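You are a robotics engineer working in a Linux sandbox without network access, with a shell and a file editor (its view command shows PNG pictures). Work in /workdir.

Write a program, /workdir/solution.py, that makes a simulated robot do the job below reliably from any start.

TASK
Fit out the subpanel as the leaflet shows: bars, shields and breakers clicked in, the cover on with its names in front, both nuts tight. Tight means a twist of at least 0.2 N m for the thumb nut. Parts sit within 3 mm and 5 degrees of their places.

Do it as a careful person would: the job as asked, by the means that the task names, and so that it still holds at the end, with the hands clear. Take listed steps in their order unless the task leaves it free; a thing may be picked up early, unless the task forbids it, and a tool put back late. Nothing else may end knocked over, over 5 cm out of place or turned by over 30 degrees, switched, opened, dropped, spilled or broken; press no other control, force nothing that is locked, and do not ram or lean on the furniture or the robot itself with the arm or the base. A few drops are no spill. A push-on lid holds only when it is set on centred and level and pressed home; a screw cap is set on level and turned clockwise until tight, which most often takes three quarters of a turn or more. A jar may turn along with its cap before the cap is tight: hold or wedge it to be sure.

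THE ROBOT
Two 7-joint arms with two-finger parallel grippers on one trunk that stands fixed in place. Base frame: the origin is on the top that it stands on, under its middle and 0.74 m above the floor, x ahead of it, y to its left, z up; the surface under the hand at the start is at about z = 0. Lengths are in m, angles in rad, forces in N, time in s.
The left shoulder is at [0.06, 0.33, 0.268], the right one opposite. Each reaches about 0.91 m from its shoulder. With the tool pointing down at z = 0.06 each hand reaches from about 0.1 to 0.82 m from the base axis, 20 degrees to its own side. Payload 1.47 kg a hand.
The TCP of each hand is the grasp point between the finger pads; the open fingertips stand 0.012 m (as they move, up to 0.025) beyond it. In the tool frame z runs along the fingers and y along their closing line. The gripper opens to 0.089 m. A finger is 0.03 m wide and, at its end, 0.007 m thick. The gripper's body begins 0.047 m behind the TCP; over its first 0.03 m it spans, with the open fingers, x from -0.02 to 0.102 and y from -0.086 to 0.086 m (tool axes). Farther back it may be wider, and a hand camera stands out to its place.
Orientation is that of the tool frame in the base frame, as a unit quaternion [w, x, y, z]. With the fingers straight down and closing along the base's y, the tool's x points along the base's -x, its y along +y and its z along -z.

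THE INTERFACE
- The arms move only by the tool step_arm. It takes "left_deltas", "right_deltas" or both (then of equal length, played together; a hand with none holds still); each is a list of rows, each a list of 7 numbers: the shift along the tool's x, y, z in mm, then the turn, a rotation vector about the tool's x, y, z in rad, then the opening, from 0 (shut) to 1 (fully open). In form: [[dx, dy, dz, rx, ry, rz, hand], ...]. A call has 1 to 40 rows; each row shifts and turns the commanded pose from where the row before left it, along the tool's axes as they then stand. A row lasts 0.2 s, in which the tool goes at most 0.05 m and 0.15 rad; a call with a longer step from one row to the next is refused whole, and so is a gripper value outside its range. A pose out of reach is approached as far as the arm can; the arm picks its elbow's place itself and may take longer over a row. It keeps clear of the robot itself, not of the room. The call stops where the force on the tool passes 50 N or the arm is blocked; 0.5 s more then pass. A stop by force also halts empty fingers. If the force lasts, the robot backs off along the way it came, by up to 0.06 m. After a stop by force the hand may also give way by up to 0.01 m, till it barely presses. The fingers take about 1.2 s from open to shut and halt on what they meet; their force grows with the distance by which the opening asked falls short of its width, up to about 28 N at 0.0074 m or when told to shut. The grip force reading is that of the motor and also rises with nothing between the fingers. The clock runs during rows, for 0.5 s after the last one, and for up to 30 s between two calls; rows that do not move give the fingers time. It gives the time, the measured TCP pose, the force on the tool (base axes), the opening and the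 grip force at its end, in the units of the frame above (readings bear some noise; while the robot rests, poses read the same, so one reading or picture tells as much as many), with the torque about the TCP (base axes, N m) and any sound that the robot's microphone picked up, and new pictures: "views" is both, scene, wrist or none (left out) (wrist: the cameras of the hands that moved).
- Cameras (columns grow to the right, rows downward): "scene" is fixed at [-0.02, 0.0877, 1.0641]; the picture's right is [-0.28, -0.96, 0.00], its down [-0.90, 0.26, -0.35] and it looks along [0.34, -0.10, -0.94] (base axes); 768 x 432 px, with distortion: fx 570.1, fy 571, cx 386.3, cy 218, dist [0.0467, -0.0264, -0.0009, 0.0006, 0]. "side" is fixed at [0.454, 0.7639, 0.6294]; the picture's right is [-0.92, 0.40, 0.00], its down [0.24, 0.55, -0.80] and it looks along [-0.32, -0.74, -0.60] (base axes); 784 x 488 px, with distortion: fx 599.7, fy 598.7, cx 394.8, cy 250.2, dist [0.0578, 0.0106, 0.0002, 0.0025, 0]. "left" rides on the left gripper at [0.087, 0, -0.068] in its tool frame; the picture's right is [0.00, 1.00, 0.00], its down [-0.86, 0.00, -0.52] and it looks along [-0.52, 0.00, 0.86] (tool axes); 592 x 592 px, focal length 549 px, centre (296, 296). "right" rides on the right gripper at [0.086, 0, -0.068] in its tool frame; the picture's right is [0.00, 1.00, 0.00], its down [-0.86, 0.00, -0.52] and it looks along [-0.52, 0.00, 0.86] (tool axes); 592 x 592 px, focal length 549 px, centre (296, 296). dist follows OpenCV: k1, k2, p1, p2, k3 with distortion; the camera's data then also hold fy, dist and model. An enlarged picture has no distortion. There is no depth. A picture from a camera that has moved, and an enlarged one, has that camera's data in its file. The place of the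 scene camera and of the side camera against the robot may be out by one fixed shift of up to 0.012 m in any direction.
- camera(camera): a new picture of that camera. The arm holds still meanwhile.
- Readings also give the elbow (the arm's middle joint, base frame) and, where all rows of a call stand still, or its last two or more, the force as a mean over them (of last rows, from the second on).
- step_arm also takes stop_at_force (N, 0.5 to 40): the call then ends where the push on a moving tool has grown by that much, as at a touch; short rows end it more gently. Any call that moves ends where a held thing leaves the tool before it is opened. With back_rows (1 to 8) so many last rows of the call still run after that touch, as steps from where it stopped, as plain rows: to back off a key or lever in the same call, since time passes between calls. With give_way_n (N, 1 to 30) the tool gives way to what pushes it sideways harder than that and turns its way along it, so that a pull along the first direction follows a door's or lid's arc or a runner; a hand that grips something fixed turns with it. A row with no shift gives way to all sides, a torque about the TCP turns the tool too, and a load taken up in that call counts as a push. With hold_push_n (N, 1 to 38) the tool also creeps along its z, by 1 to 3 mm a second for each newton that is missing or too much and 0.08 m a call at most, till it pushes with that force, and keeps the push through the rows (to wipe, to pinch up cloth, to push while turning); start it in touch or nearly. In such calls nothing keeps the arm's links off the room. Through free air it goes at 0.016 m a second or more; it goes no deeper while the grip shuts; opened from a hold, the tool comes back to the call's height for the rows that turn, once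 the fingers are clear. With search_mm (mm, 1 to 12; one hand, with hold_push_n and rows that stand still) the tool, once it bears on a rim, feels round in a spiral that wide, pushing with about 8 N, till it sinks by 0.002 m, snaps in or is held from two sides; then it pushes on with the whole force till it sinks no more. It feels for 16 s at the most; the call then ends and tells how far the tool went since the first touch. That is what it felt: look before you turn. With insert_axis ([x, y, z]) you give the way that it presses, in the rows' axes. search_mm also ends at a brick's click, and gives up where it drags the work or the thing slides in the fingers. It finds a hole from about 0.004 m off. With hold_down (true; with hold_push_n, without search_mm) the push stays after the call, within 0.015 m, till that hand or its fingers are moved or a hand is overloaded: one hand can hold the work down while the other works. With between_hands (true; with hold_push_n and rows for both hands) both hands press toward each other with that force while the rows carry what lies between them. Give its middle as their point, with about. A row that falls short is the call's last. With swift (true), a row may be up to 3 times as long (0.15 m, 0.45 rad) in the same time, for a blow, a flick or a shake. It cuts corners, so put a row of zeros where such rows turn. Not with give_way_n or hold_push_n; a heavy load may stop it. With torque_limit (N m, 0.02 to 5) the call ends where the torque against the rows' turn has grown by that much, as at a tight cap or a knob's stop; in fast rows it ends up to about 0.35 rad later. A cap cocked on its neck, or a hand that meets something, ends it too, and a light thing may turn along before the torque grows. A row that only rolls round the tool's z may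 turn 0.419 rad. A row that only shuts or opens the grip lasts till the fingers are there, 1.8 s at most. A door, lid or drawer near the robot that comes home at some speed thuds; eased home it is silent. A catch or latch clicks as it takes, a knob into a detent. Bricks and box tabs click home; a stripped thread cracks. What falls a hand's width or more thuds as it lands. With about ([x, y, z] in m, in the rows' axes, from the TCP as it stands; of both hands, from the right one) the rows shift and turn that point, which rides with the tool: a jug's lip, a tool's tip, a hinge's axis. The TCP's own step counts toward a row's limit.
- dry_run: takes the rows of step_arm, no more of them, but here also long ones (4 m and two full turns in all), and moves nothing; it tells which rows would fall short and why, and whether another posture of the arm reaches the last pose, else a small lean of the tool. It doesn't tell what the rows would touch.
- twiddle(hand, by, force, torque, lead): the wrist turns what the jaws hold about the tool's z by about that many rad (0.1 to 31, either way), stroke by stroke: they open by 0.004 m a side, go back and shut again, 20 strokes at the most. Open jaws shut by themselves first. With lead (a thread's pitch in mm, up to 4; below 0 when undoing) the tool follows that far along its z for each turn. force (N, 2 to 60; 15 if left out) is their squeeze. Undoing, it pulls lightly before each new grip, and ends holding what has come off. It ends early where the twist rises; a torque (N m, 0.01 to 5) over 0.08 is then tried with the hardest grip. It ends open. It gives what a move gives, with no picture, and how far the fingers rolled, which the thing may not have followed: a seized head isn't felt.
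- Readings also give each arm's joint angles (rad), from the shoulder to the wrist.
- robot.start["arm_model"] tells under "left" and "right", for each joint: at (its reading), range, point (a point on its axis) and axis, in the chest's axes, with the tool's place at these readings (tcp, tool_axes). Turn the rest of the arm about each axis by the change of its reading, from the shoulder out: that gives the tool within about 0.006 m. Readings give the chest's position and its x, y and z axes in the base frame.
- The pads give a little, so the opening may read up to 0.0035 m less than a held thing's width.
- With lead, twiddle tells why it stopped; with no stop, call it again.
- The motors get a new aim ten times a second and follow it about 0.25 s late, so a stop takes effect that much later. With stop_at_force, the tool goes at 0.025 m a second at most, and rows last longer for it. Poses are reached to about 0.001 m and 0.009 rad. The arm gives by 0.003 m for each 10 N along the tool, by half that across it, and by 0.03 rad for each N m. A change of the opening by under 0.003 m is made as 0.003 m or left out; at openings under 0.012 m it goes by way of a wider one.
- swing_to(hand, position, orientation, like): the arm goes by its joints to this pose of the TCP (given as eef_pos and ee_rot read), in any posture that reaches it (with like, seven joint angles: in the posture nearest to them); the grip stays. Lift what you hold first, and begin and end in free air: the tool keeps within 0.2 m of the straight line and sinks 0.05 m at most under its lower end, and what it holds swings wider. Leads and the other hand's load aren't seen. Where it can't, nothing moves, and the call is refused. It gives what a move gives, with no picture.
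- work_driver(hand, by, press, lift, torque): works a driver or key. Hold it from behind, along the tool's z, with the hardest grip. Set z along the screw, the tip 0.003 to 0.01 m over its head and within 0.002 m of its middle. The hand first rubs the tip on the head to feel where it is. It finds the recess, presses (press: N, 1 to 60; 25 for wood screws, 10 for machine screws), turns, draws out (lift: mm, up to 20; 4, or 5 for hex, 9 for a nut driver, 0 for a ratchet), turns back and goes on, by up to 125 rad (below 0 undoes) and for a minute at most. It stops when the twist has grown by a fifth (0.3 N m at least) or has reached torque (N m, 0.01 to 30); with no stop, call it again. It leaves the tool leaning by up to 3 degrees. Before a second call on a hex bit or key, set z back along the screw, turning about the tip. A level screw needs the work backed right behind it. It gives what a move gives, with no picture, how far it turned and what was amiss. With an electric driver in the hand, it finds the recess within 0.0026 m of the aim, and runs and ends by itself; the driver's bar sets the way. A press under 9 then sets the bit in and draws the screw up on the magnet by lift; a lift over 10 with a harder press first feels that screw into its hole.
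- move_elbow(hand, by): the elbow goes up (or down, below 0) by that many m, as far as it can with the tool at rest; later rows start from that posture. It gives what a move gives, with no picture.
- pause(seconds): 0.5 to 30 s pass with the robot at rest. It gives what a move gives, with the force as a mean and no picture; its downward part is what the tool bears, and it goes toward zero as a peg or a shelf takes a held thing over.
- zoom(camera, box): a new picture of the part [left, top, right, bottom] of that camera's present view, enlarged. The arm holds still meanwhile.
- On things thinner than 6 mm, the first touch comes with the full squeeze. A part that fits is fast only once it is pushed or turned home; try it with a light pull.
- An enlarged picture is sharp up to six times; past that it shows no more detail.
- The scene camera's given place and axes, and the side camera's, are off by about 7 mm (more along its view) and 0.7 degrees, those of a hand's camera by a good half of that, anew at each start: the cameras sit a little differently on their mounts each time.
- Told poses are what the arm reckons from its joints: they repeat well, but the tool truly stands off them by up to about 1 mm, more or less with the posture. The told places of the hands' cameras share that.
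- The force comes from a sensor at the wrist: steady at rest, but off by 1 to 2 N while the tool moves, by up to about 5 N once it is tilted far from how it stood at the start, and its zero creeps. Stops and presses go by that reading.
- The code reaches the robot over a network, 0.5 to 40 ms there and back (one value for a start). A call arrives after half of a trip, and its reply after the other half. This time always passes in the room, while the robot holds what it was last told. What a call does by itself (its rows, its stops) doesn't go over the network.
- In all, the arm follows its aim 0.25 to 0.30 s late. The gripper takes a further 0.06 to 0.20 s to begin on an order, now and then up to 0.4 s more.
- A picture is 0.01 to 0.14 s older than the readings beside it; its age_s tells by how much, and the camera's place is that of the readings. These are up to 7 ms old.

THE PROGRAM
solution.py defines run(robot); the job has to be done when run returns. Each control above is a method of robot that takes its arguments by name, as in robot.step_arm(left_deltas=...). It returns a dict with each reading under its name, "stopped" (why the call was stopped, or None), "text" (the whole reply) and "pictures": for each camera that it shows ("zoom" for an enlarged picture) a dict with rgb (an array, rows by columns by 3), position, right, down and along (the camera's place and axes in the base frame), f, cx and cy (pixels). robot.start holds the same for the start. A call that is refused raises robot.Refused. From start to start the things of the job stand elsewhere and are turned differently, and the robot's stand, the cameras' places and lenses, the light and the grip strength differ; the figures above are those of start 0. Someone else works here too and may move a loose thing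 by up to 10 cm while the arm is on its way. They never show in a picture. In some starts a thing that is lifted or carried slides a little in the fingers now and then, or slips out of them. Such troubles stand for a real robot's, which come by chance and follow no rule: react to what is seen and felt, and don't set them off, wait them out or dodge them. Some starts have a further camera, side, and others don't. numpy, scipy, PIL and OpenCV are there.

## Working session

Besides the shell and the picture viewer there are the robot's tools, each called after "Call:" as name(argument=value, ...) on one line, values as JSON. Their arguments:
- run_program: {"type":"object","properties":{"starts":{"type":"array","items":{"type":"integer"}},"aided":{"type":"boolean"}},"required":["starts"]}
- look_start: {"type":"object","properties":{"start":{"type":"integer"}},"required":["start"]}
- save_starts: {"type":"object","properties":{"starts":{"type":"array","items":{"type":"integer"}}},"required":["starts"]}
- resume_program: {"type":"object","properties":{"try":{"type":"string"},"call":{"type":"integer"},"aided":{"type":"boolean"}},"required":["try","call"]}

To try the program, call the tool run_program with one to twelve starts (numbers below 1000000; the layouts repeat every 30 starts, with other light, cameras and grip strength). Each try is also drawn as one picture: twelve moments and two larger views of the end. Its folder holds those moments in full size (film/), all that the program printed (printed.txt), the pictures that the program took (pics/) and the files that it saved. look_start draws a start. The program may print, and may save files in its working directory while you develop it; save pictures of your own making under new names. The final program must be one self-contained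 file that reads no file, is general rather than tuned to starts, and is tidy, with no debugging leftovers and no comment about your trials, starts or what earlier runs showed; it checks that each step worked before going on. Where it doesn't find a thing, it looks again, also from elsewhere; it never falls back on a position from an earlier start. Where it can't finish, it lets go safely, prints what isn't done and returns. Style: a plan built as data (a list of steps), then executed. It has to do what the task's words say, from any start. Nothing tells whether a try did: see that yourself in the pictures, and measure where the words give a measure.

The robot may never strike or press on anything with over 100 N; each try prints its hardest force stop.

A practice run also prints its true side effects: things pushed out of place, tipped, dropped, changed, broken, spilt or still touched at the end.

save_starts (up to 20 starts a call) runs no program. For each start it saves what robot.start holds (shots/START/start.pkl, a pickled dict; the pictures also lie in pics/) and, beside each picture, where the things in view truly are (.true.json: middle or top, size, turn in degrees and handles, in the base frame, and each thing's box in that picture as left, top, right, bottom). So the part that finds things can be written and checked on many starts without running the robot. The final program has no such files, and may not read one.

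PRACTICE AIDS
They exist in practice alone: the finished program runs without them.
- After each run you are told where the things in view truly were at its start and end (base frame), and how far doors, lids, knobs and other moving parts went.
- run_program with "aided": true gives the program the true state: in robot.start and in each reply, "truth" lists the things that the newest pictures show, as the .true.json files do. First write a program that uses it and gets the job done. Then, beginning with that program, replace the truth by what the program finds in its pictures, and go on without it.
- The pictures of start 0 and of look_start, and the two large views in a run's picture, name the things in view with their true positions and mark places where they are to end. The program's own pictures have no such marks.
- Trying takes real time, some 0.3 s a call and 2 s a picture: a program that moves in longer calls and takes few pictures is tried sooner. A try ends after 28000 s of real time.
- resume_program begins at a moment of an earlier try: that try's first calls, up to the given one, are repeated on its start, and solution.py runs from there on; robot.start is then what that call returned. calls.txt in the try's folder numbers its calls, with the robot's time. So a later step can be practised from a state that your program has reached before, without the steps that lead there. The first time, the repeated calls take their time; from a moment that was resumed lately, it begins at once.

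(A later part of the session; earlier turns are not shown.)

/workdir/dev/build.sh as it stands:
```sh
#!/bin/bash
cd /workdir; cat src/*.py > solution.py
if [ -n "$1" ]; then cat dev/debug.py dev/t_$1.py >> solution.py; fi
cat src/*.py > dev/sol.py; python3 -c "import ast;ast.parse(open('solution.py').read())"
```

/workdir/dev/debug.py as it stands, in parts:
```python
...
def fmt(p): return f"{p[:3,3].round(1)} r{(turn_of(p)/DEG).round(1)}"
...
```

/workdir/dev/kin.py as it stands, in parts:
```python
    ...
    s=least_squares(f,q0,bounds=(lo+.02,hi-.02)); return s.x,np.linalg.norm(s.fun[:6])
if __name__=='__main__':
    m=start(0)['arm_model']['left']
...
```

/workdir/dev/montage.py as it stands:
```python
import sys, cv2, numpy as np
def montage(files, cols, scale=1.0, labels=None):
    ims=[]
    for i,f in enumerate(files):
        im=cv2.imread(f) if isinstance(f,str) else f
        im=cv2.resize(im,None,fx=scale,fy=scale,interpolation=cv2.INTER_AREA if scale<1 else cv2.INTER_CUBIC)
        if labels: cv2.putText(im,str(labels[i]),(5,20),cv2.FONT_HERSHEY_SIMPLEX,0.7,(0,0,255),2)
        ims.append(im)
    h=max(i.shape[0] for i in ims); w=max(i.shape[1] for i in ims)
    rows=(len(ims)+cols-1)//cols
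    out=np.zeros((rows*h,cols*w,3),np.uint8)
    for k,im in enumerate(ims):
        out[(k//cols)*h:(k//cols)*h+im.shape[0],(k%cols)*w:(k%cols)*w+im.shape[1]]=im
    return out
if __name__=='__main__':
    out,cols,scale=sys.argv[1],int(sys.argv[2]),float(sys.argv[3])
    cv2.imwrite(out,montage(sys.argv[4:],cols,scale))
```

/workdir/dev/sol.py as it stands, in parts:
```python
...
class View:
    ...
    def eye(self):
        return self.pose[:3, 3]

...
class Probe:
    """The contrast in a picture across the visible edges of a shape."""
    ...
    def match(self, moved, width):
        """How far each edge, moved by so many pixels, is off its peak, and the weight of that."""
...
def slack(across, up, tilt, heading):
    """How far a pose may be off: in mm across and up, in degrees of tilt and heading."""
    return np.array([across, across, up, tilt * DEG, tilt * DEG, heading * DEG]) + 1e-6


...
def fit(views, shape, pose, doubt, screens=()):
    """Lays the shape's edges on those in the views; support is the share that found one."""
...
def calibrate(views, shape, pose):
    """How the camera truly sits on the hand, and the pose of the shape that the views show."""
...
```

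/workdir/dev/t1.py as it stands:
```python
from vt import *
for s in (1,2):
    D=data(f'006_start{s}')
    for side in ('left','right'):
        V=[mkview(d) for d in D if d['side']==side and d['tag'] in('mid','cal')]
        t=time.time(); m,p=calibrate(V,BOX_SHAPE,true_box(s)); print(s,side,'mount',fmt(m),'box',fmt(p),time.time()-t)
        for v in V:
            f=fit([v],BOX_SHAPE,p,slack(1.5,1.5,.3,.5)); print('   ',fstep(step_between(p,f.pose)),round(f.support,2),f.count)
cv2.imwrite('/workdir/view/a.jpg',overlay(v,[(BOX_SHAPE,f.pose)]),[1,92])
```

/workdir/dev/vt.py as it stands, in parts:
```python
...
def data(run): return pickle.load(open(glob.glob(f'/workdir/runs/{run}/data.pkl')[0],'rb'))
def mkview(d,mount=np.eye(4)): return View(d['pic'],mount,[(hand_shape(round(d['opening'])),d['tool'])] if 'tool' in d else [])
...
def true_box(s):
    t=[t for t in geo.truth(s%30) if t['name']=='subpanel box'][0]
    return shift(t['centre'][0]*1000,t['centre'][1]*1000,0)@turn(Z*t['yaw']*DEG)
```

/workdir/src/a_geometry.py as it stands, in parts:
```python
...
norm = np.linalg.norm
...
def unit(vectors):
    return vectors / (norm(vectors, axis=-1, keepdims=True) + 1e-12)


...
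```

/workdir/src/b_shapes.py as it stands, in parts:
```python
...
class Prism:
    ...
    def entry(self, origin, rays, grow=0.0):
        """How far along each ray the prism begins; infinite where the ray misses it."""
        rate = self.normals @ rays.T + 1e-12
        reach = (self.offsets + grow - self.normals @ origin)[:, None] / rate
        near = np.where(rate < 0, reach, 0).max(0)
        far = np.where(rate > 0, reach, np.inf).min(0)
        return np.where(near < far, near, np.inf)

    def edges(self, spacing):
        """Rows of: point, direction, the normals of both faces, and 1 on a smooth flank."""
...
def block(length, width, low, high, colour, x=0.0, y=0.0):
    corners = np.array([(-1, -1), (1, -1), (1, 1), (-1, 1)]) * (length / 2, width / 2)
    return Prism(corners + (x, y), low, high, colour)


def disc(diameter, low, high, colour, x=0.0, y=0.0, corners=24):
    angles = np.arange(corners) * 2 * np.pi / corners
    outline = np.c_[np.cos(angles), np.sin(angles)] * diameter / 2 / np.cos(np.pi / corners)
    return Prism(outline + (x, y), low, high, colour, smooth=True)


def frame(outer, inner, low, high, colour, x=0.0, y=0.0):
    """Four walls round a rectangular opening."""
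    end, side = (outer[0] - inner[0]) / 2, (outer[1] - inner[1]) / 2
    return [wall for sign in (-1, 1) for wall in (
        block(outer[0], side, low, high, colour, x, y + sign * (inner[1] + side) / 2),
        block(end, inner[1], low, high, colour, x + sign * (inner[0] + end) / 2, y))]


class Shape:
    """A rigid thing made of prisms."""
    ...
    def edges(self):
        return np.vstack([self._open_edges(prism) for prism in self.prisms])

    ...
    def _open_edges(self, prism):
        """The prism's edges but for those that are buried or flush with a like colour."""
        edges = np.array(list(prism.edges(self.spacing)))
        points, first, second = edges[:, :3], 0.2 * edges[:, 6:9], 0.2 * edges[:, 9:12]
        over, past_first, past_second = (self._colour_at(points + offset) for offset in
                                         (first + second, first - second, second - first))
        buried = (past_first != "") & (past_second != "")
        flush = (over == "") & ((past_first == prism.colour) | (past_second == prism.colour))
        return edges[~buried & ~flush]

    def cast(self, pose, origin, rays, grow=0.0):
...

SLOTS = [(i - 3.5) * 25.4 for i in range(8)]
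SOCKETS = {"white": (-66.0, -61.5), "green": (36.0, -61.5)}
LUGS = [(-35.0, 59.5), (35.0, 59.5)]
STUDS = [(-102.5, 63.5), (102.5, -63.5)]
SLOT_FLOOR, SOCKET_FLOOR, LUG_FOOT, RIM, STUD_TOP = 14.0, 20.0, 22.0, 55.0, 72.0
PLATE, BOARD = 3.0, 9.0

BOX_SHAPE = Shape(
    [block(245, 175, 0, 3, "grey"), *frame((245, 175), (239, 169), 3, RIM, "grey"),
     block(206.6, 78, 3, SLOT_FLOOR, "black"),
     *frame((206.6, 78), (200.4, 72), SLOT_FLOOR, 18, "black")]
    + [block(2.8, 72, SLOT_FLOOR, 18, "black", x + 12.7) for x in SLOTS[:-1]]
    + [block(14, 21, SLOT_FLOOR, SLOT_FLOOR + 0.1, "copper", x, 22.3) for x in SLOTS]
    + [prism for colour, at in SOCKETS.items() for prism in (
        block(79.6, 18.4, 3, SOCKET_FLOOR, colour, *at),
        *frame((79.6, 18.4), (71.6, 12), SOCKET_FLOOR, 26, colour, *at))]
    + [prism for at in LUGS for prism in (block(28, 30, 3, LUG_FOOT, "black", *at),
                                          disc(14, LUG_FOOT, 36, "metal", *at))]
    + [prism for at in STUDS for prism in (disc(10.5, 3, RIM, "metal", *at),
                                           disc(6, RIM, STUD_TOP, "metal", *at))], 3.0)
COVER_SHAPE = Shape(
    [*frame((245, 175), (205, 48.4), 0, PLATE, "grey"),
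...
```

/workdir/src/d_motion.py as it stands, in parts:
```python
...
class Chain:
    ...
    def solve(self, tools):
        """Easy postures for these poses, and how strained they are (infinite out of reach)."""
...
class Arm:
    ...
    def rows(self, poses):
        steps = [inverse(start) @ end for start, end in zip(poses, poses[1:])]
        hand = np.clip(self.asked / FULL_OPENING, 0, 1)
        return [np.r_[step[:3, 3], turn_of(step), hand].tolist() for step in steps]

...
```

View /workdir/view/a.jpg

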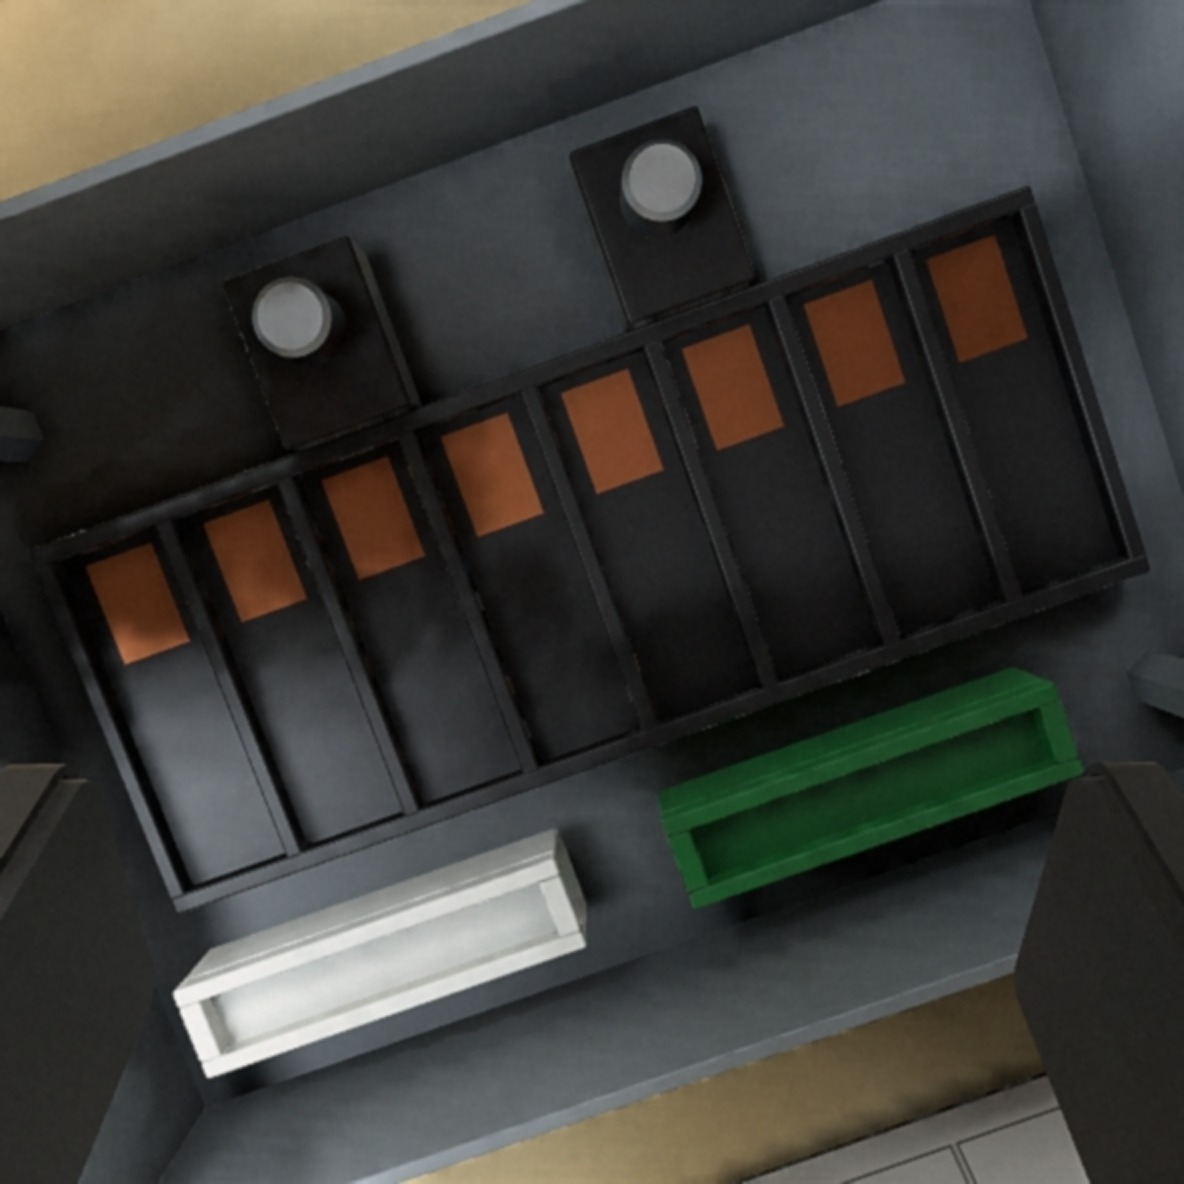

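```bash
cd /workdir; sed -i 's/return np.where(near < far, near, np.inf)/return np.where((0 < near) \& (near < far), near, np.inf)/' src/b_shapes.py; dev/build.sh collect; python3 dev/t1.py; cat > dev/dims.py <<'E'
from vt import *
from collections import defaultdict
def edge_report(shape,obs,minn=25,width=1.3,reach=6):
    G=defaultdict(list)
    for v,pose,scr in obs:
        p=Probe(v,shape,pose,reach,scr)
        if not len(p.points): continue
        off,w=p.match(np.zeros(len(p.points)),width); g=p.gain@pose[:3,:3]
        for e,o,k,gg in zip(p.edges,off,w,g):
            ax=np.argmax(abs(e[3:6]))
            if abs(e[3+ax])<0.999 or e[12]: continue
            oth=[i for i in range(3) if i!=ax]
            G[('xyz'[ax],)+tuple(e[oth].round(2).tolist())].append((*gg[oth],o,k))
    for key in sorted(G):
        a=np.array(G[key])
        if len(a)<minn: continue
        w=a[:,3].copy(); d=np.zeros(2)
        for it in range(8):
            d=np.linalg.solve(a[:,:2].T*w@a[:,:2]+np.eye(2)*0.02*w.sum()+1e-6*np.eye(2),a[:,:2].T*w@a[:,2]); r=a[:,2]-a[:,:2]@d; w=(a[:,3]>0.02)*np.exp(-0.5*(r/0.6)**2)
        print(key[0],'%.1f,%.1f'%key[1:],'>%+.2f,%+.2f'%tuple(d),'w%.2f'%a[:,3].mean(),end=' | ')
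    print()
if __name__=='__main__':
  obs=[]
  for s in (1,2):
    D=data(f'006_start{s}')
    for side in ('left','right'):
        V=[mkview(d) for d in D if d['side']==side and d['tag'] in('mid','cal')]
        m,p=calibrate(V,BOX_SHAPE,true_box(s))
        obs+=[(v,fit([v],BOX_SHAPE,p,slack(1.5,1.5,.3,.5)).pose,[]) for v in V[1:]]
  edge_report(BOX_SHAPE,obs,70)
E
python3 dev/dims.py
```

```text
1 left mount [-2.8  2.6  6. ] r[ 0.1   0.41 -0.15] box [299.   15.7   1.2] r[  0.07   0.06 -95.14] 1.174459457397461
    [0.02 0.07 0.59] [ 0.23  0.07 -0.01] 0.7 3020
    [-0.01 -0.04  0.35] [ 0.16 -0.35  0.  ] 0.74 2930
    [0.19 0.05 0.18] [ 0.08 -0.21  0.01] 0.72 2871
    [ 0.21 -0.36  0.62] [-0.14 -0.22 -0.05] 0.71 2922
    [-0.02  0.36  0.29] [-0.    0.15 -0.  ] 0.74 2857
    [-0.13 -0.02 -0.42] [0.04 0.27 0.01] 0.71 2219
1 right mount [ 4.1 -0.8  1.5] r[-0.42 -0.24  0.05] box [297.6  15.3   1.1] r[  0.05   0.04 -95.29] 0.963752031326294
    [-0.29 -0.02  0.34] [ 0.2   0.01 -0.08] 0.71 3018
    [ 0.13 -0.22 -0.13] [-0.03  0.05 -0.05] 0.67 2982
    [-0.1   0.23 -0.25] [-0.05 -0.16 -0.  ] 0.71 2858
    [-0.06 -0.36  0.21] [-0.01  0.09  0.18] 0.74 3001
    [-0.04 -0.01  0.2 ] [ 0.03  0.09 -0.05] 0.73 2868
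    [-0.01  0.23  0.09] [ 0.11  0.15 -0.03] 0.66 2301
2 left mount [-1.4 -2.2 -0.8] r[-0.17  0.4   0.3 ] box [355.5 123.5   1.1] r[ 0.05 -0.03 86.52] 0.947014331817627
    [-0.03 -0.04  0.66] [ 0.18 -0.2  -0.01] 0.66 2939
    [ 0.01 -0.12  0.04] [ 0.09  0.04 -0.  ] 0.76 3012
    [0.2  0.19 0.11] [ 0.05 -0.18 -0.02] 0.71 2877
    [-0.15 -0.13  0.18] [-0.03  0.24  0.04] 0.65 3026
    [ 0.24  0.08 -0.21] [0.05 0.01 0.03] 0.69 2864
    [-0.04 -0.06 -0.03] [ 0.11 -0.23 -0.02] 0.66 2258
2 right mount [1.3 3.  6.2] r[-0.58 -0.11  0.12] box [355.1 124.2   0.5] r[ 0.05 -0.04 86.56] 0.944451093673706
    [-0.11 -0.19  0.27] [ 0.38 -0.03 -0.04] 0.66 2985
    [-0.18  0.08  0.03] [0.25 0.34 0.06] 0.62 2979
    [-0.11  0.08  0.19] [-0.03  0.12 -0.01] 0.71 2871
    [0.04 0.15 0.03] [-0.02  0.05  0.03] 0.72 2952
    [ 0.24 -0.23 -0.24] [ 0.25 -0.17  0.05] 0.69 2851
    [ 0.11  0.07 -0.31] [-0.02 -0.4  -0.03] 0.6 2243
x -87.5,0.0 >+0.21,+0.07 w0.53 | x -87.5,55.0 >+0.01,+0.17 w0.58 | x -84.5,3.0 >-0.70,+1.58 w0.14 | x -84.5,55.0 >-0.35,+0.01 w0.68 | x -70.7,3.0 >+0.47,+0.15 w0.35 | x -70.7,26.0 >+0.14,+0.21 w0.75 | x -67.5,20.0 >-0.08,+0.87 w0.45 | x -67.5,26.0 >+0.11,-0.29 w0.64 | x -55.5,20.0 >+0.58,+0.32 w0.26 | x -55.5,26.0 >+0.44,-0.05 w0.56 | x -52.3,3.0 >+0.35,+2.49 w0.48 | x -52.3,26.0 >+0.42,-0.06 w0.62 | x -39.0,3.0 >-0.18,+0.05 w0.70 | x -39.0,18.0 >-0.33,+0.35 w0.52 | x -36.0,14.0 >+0.24,-0.43 w0.53 | x -36.0,18.0 >+0.05,-0.29 w0.61 | x 11.8,14.1 >-0.05,-0.66 w0.75 | x 32.8,14.1 >+0.17,-0.66 w0.74 | x 36.0,14.0 >+0.11,-1.10 w0.52 | x 36.0,18.0 >-0.27,-0.47 w0.48 | x 39.0,3.0 >-0.02,+0.05 w0.43 | x 39.0,18.0 >+0.06,+0.12 w0.61 | x 44.5,3.0 >+0.25,+0.47 w0.22 | x 44.5,22.0 >+0.07,+0.21 w0.04 | x 74.5,3.0 >-1.01,+0.28 w0.18 | x 74.5,22.0 >-0.56,-1.69 w0.22 | x 84.5,3.0 >+0.03,+2.40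 w0.30 | x 84.5,55.0 >+0.09,-0.03 w0.81 | x 87.5,0.0 >-0.32,+0.03 w0.52 | x 87.5,55.0 >-0.28,+0.15 w0.56 | y -122.5,0.0 >+0.09,-0.02 w0.49 | y -122.5,55.0 >+0.22,+0.33 w0.67 | y -119.5,3.0 >-0.55,+1.84 w0.10 | y -119.5,55.0 >-0.05,+0.26 w0.75 | y -105.8,26.0 >-0.05,+0.32 w0.85 | y -103.3,3.0 >-0.48,-0.19 w0.44 | y -103.3,18.0 >+0.37,+0.50 w0.56 | y -101.8,26.0 >+0.26,+0.24 w0.75 | y -100.2,14.0 >+0.39,+0.06 w0.43 | y -100.2,18.0 >+0.02,-0.11 w0.68 | y -95.9,14.1 >-0.08,-0.27 w0.79 | y -81.9,14.1 >+0.08,-0.35 w0.74 | y -77.6,14.0 >+0.52,+0.15 w0.52 | y -77.6,18.0 >-0.03,+0.65 w0.48 | y -74.8,14.0 >+0.40,+0.01 w0.41 | y -74.8,18.0 >+0.00,-0.08 w0.69 | y -70.5,14.1 >-0.08,-0.31 w0.79 | y -56.5,14.1 >+0.09,-0.35 w0.75 | y -52.2,14.0 >-0.36,-0.12 w0.51 | y -52.2,18.0 >-0.05,+0.47 w0.49 | y -49.4,14.0 >-0.40,-1.25 w0.44 | y -49.4,18.0 >+0.04,+0.05 w0.69 | y -49.0,22.0 >+0.99,-1.03 w0.14 | y -45.1,14.1 >-0.09,-0.35 w0.78 | y -31.1,14.1 >+0.09,-0.37 w0.75 | y -30.2,26.0 >-0.16,+0.23 w0.74 | y -26.8,14.0 >+0.02,-0.94 w0.50 | y -26.8,18.0 >-0.04,+0.37 w0.50 | y -26.2,3.0 >+0.14,+2.83 w0.52 | y -26.2,26.0 >+0.12,+0.35 w0.83 | y -24.0,14.0 >-0.13,-0.93 w0.51 | y -24.0,18.0 >+0.06,+0.16 w0.64 | y -21.0,3.0 >-0.86,-1.78 w0.13 | y -21.0,22.0 >-1.07,-0.75 w0.26 | y -19.7,14.1 >-0.09,-0.36 w0.77 | y -5.7,14.1 >+0.09,-0.34 w0.77 | y -3.8,26.0 >-0.05,+0.28 w0.59 | y -1.4,14.0 >+0.43,-1.35 w0.51 | y -1.4,18.0 >-0.02,+0.21 w0.57 | y 0.2,26.0 >+0.21,+0.28 w0.65 | y 1.4,14.0 >-0.19,-1.03 w0.50 | y 1.4,18.0 >+0.07,+0.33 w0.57 | y 5.7,14.1 >-0.09,-0.40 w0.76 | y 19.7,14.1 >+0.09,-0.34 w0.78 | y 21.0,3.0 >+1.02,-2.86 w0.08 | y 21.0,22.0 >+1.01,-1.00 w0.22 | y 24.0,14.0 >+0.58,-1.32 w0.48 | y 24.0,18.0 >-0.01,+0.12 w0.63 | y 26.8,14.0 >-0.02,-1.08 w0.51 | y 26.8,18.0 >+0.07,+0.35 w0.52 | y 31.1,14.1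 >-0.10,-0.46 w0.75 | y 45.1,14.1 >+0.09,-0.33 w0.78 | y 49.0,22.0 >-1.21,-0.35 w0.13 | y 49.4,14.0 >+0.10,-0.94 w0.41 | y 49.4,18.0 >-0.01,+0.04 w0.67 | y 52.2,14.0 >+0.43,-0.05 w0.46 | y 52.2,18.0 >+0.07,+0.52 w0.50 | y 56.5,14.1 >-0.09,-0.43 w0.73 | y 70.5,14.1 >+0.08,-0.31 w0.78 | y 71.8,26.0 >-0.09,+0.11 w0.69 | y 74.8,14.0 >-0.37,+0.01 w0.43 | y 74.8,18.0 >-0.04,-0.01 w0.66 | y 75.8,26.0 >-0.02,+0.44 w0.59 | y 77.6,14.0 >-0.57,-0.06 w0.51 | y 77.6,18.0 >+0.03,+0.58 w0.47 | y 81.9,14.1 >-0.09,-0.38 w0.71 | y 95.9,14.1 >+0.06,-0.26 w0.77 | y 100.2,14.0 >-0.33,+0.00 w0.47 | y 100.2,18.0 >-0.00,-0.14 w0.67 | y 103.3,3.0 >+0.42,-0.23 w0.45 | y 103.3,18.0 >-0.35,+0.52 w0.62 | y 119.5,3.0 >+0.61,+1.72 w0.10 | y 119.5,55.0 >+0.07,+0.28 w0.75 | y 122.5,0.0 >-0.22,-0.10 w0.70 | y 122.5,55.0 >-0.21,+0.34 w0.56 | z -122.5,-87.5 >+0.15,-0.17 w0.58 | z -122.5,87.5 >+0.20,-0.13 w0.60 | z -119.5,-84.5 >-0.31,-0.23 w0.41 | z -119.5,84.5 >-0.19,-0.38 w0.46 | z -105.8,-52.3 >-0.11,+0.22 w0.70 | z -49.0,44.5 >-0.24,+0.12 w0.17 | z -26.2,-70.7 >-0.10,+0.28 w0.61 | z -26.2,-52.3 >-0.02,+0.27 w0.60 | z -21.0,44.5 >-0.44,+0.21 w0.18 | z -21.0,74.5 >-1.08,-1.10 w0.12 | z -3.8,-70.7 >-0.07,+0.44 w0.55 | z -3.8,-52.3 >+0.08,+0.49 w0.49 | z 21.0,44.5 >+0.71,+0.58 w0.17 | z 21.0,74.5 >+0.96,-1.37 w0.11 | z 49.0,44.5 >-0.81,-0.52 w0.19 | z 75.8,-52.3 >-0.14,+0.45 w0.52 | z 119.5,-84.5 >+0.28,-0.21 w0.39 | z 119.5,84.5 >+0.29,-0.11 w0.38 | z 122.5,-87.5 >-0.15,-0.06 w0.59 | z 122.5,87.5 >-0.20,-0.07 w0.65 | 
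```

View /workdir/view/a.jpg

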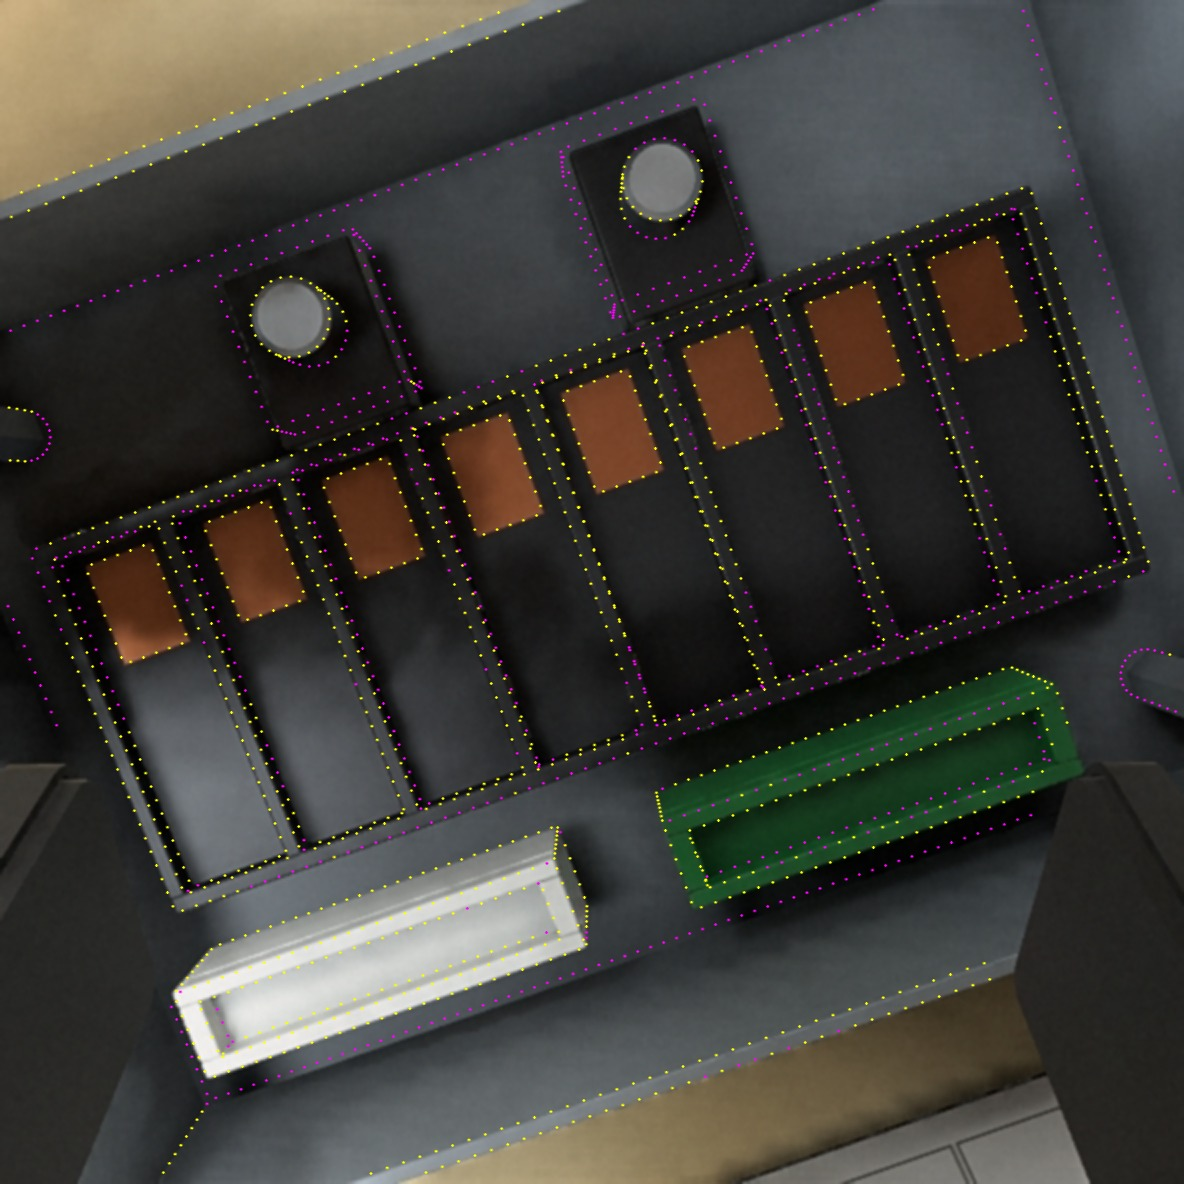

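```bash
cd /workdir; python3 - <<'E'
s=open('src/b_shapes.py').read()
i=s.index('SLOTS = '); j=s.index('COVER_SHAPE')
s=s[:i]+'''SLOTS = [(i - 3.5) * 25.4 for i in range(8)]
SOCKETS = {"white": (-66.0, -61.2), "green": (36.0, -61.2)}
LUGS = [(-35.0, 59.5), (35.0, 59.5)]
STUDS = [(-102.5, 63.5), (102.5, -63.5)]
FLOOR, SLOT_FLOOR, SOCKET_FLOOR, LUG_FOOT, RIM, STUD_TOP = 6.0, 14.0, 22.0, 22.0, 56.0, 72.0
PLATE, BOARD = 3.0, 9.0

BOX_SHAPE = Shape(
    [block(245, 175, 0, FLOOR, "grey"), *frame((245, 175), (239, 169), FLOOR, RIM, "grey"),
     block(207.2, 78, FLOOR, SLOT_FLOOR, "black"),
     *frame((206, 78), (200, 71.4), SLOT_FLOOR, 19, "black")]
    + [block(3.2, 71.4, SLOT_FLOOR, 19, "black", x + 12.7) for x in SLOTS[:-1]]
    + [block(14.1, 21.1, SLOT_FLOOR, SLOT_FLOOR + 0.3, "copper", x, 22.4) for x in SLOTS]
    + [prism for colour, at in SOCKETS.items() for prism in (
        block(80, 19, FLOOR, SOCKET_FLOOR, colour, *at),
        *frame((80, 19), (71, 12), SOCKET_FLOOR, 27, colour, *at))]
    + [prism for x, y in LUGS for prism in (block(24, 34, FLOOR, LUG_FOOT, "black", x, 56.5),
                                            disc(14, LUG_FOOT, 36, "metal", x, y))]
    + [prism for at in STUDS for prism in (disc(10.5, FLOOR, RIM, "metal", *at),
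                                           disc(6, RIM, STUD_TOP, "metal", *at))], 3.0)
'''+s[j:]
s=s.replace('''        return edges[~buried & ~flush]
''','''        bevelled = (past_first == "") & (past_second == "")
        edges[bevelled, :3] -= 0.7 * (first + second)[bevelled]
        return edges[~buried & ~flush]
''')
open('src/b_shapes.py','w').write(s)
E
dev/build.sh collect; cat > dev/dims2.py <<'E'
from dims import *
def disc_report(shape,obs):
    for k,pr in enumerate(shape.prisms):
        if not pr.smooth: continue
        c=pr.outline.mean(0); r=norm(pr.outline[0]-c)*np.cos(np.pi/len(pr.outline)); rows=[]
        for v,pose,scr in obs:
            p=Probe(v,shape,pose,6,scr)
            if not len(p.points): continue
            off,w=p.match(np.zeros(len(p.points)),1.5); g=p.gain@pose[:3,:3]; e=p.edges
            rad=norm(e[:,:2]-c,axis=1); m=(abs(rad-r)<0.35)&(e[:,2]>pr.low-.01)&(e[:,2]<pr.high+.01)
            top=e[:,2]>pr.high-.2; low=(e[:,2]<pr.low+.2)&~top; gr=(g[:,:2]*unit(e[:,:2]-c)).sum(1)
            rows.append(np.c_[g[:,:2],gr*~top,gr*top,g[:,2]*top,g[:,2]*low,off,w][m])
        a=np.vstack(rows); w=a[:,7].copy()
        for it in range(8):
            d=np.linalg.solve(a[:,:6].T*w@a[:,:6]+np.eye(6)*.3,a[:,:6].T*w@a[:,6]); w=a[:,7]**.3*np.exp(-0.5*((a[:,6]-a[:,:6]@d)/0.7)**2)
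        print('disc',c.round(1),'r',round(r,1),pr.low,pr.high,'dxy',d[:2],'dr',d[2:4],'dtop,dlow',d[4:],round(w.mean(),2))
if __name__=='__main__':
  obs=[]
  for s in (1,2):
    D=data(f'006_start{s}')
    for side in ('left','right'):
        V=[mkview(d) for d in D if d['side']==side and d['tag'] in('mid','cal')]
        m,p=calibrate(V,BOX_SHAPE,true_box(s)); print(fmt(m),fmt(p))
        obs+=[(v,fit([v],BOX_SHAPE,p,slack(1.5,1.5,.3,.5)).pose,[]) for v in V[1:]]
  edge_report(BOX_SHAPE,obs,125); disc_report(BOX_SHAPE,obs)
E
python3 dev/dims2.py | sed 's/| y -\?[0-9.]*,\(14.0\|19.0\|18.9\|14.3\) [^|]*//g; s/| z [^|]*//g'
```

```text
[-2.8  2.8  5.9] r[ 0.11  0.41 -0.  ] [298.9  15.7   0.8] r[  0.06   0.06 -95.28]
[ 4.1 -0.7  1.4] r[-0.41 -0.24  0.02] [297.6  15.3   0.8] r[  0.05   0.03 -95.25]
[-1.5 -2.1 -0.9] r[-0.16  0.42  0.31] [355.6 123.5   0.6] r[ 0.04 -0.04 86.53]
[1.2 3.2 6. ] r[-0.57 -0.09  0.18] [355.2 124.1   0.2] r[ 0.04 -0.04 86.52]
x -87.4,0.1 >+0.23,+0.06 w0.52 | x -87.4,55.9 >+0.01,+0.09 w0.60 | x -84.6,55.9 >-0.05,-0.06 w0.82 | x -84.5,6.0 >-0.15,+0.41 w0.51 | x -70.7,6.0 >+0.17,+0.06 w0.41 | x -70.6,26.9 >+0.15,+0.09 w0.75 | x -67.3,26.9 >+0.10,-0.46 w0.62 | x -67.2,22.0 >+0.01,+0.10 w0.58 | x -55.2,22.0 >+0.12,+0.14 w0.44 | x -55.1,26.9 >+0.11,-0.13 w0.68 | x -51.8,26.9 >+0.07,-0.14 w0.75 | x -51.7,6.0 >+0.07,+0.78 w0.60 | x -39.0,6.0 >-0.71,-0.16 w0.41 | x -38.9,18.9 >-0.42,+0.19 w0.51 | x -35.8,18.9 >-0.02,-0.45 w0.62 | x -35.7,14.0 >+0.13,+0.48 w0.57 | x 12.0,14.2 >-0.14,-0.03 w0.77 | x 32.8,14.2 >+0.19,-0.08 w0.73 | x 35.7,14.0 >-0.32,+0.67 w0.51 | x 35.8,18.9 >-0.12,-0.53 w0.53 | x 38.9,18.9 >+0.18,+0.08 w0.59 | x 39.0,6.0 >+0.56,-0.15 w0.41 | x 39.6,21.9 >+0.66,-0.46 w0.47 | x 73.4,21.9 >+0.20,+0.31 w0.57 | x 84.5,6.0 >+0.03,+0.18 w0.61 | x 84.6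,55.9 >-0.02,-0.12 w0.81 | x 87.4,0.1 >-0.17,+0.01 w0.57 | x 87.4,55.9 >-0.11,+0.00 w0.60 | y -122.4,55.9 >+0.05,+0.05 w0.70 | y -119.6,55.9 >+0.03,-0.04 w0.79 | y -119.5,6.0 >-0.46,-0.28 w0.30 | y -95.8,14.2 >-0.21,-0.00 w0.74 | y -82.0,14.2 >+0.15,+0.02 w0.75 | y -70.4,14.2 >-0.17,+0.03 w0.76 | y -56.6,14.2 >+0.17,+0.04 w0.76 | y -46.9,21.9 >-0.76,+0.47 w0.32 | y -45.0,14.2 >-0.17,+0.06 w0.75 | y -31.2,14.2 >+0.19,+0.07 w0.75 | y -23.1,21.9 >+0.64,+0.61 w0.40 | y -23.0,6.0 >+0.16,-0.44 w0.44 | y -19.6,14.2 >-0.16,+0.11 w0.74 | y -5.8,14.2 >+0.18,+0.13 w0.75 | y 5.8,14.2 >-0.17,+0.12 w0.75 | y 19.6,14.2 >+0.18,+0.14 w0.75 | y 23.0,6.0 >-0.65,+0.13 w0.41 | y 23.1,21.9 >-0.53,+0.46 w0.42 | y 31.2,14.2 >-0.18,+0.06 w0.74 | y 45.0,14.2 >+0.16,+0.13 w0.75 | y 46.9,21.9 >+0.70,+0.85 w0.31 | y 56.6,14.2 >-0.18,+0.07 w0.74 | y 70.4,14.2 >+0.17,+0.08 w0.74 | y 82.0,14.2 >-0.17,+0.05 w0.73 | y 95.8,14.2 >+0.16,+0.06 w0.74 | y 119.5,6.0 >+0.20,+0.07 w0.33 | y 119.6,55.9 >-0.05,+0.02 w0.79 | y 122.4,0.1 >-0.05,-0.05 w0.73 | y 122.4,55.9 >-0.03,+0.06 w0.57 | 
disc [-35.   59.5] r 7.0 22.0 36 dxy [-0.03  0.43] dr [0.01 0.07] dtop,dlow [-1.33  0.23] 0.53
disc [35.  59.5] r 7.0 22.0 36 dxy [-0.    0.37] dr [-0.04 -0.03] dtop,dlow [-1.45  0.18] 0.55
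disc [-102.5   63.5] r 5.3 6.0 56.0 dxy [-0.43  0.4 ] dr [0.22 0.13] dtop,dlow [-0.17  0.33] 0.58
disc [-102.5   63.5] r 3.0 56.0 72.0 dxy [-0.42  0.4 ] dr [-0.16 -0.09] dtop,dlow [-0.65  0.65] 0.45
disc [102.5 -63.5] r 5.3 6.0 56.0 dxy [ 0.47 -0.47] dr [0.16 0.16] dtop,dlow [-0.28  0.12] 0.56
disc [102.5 -63.5] r 3.0 56.0 72.0 dxy [ 0.4  -0.51] dr [-0.26 -0.06] dtop,dlow [-0.65  0.48] 0.47
```

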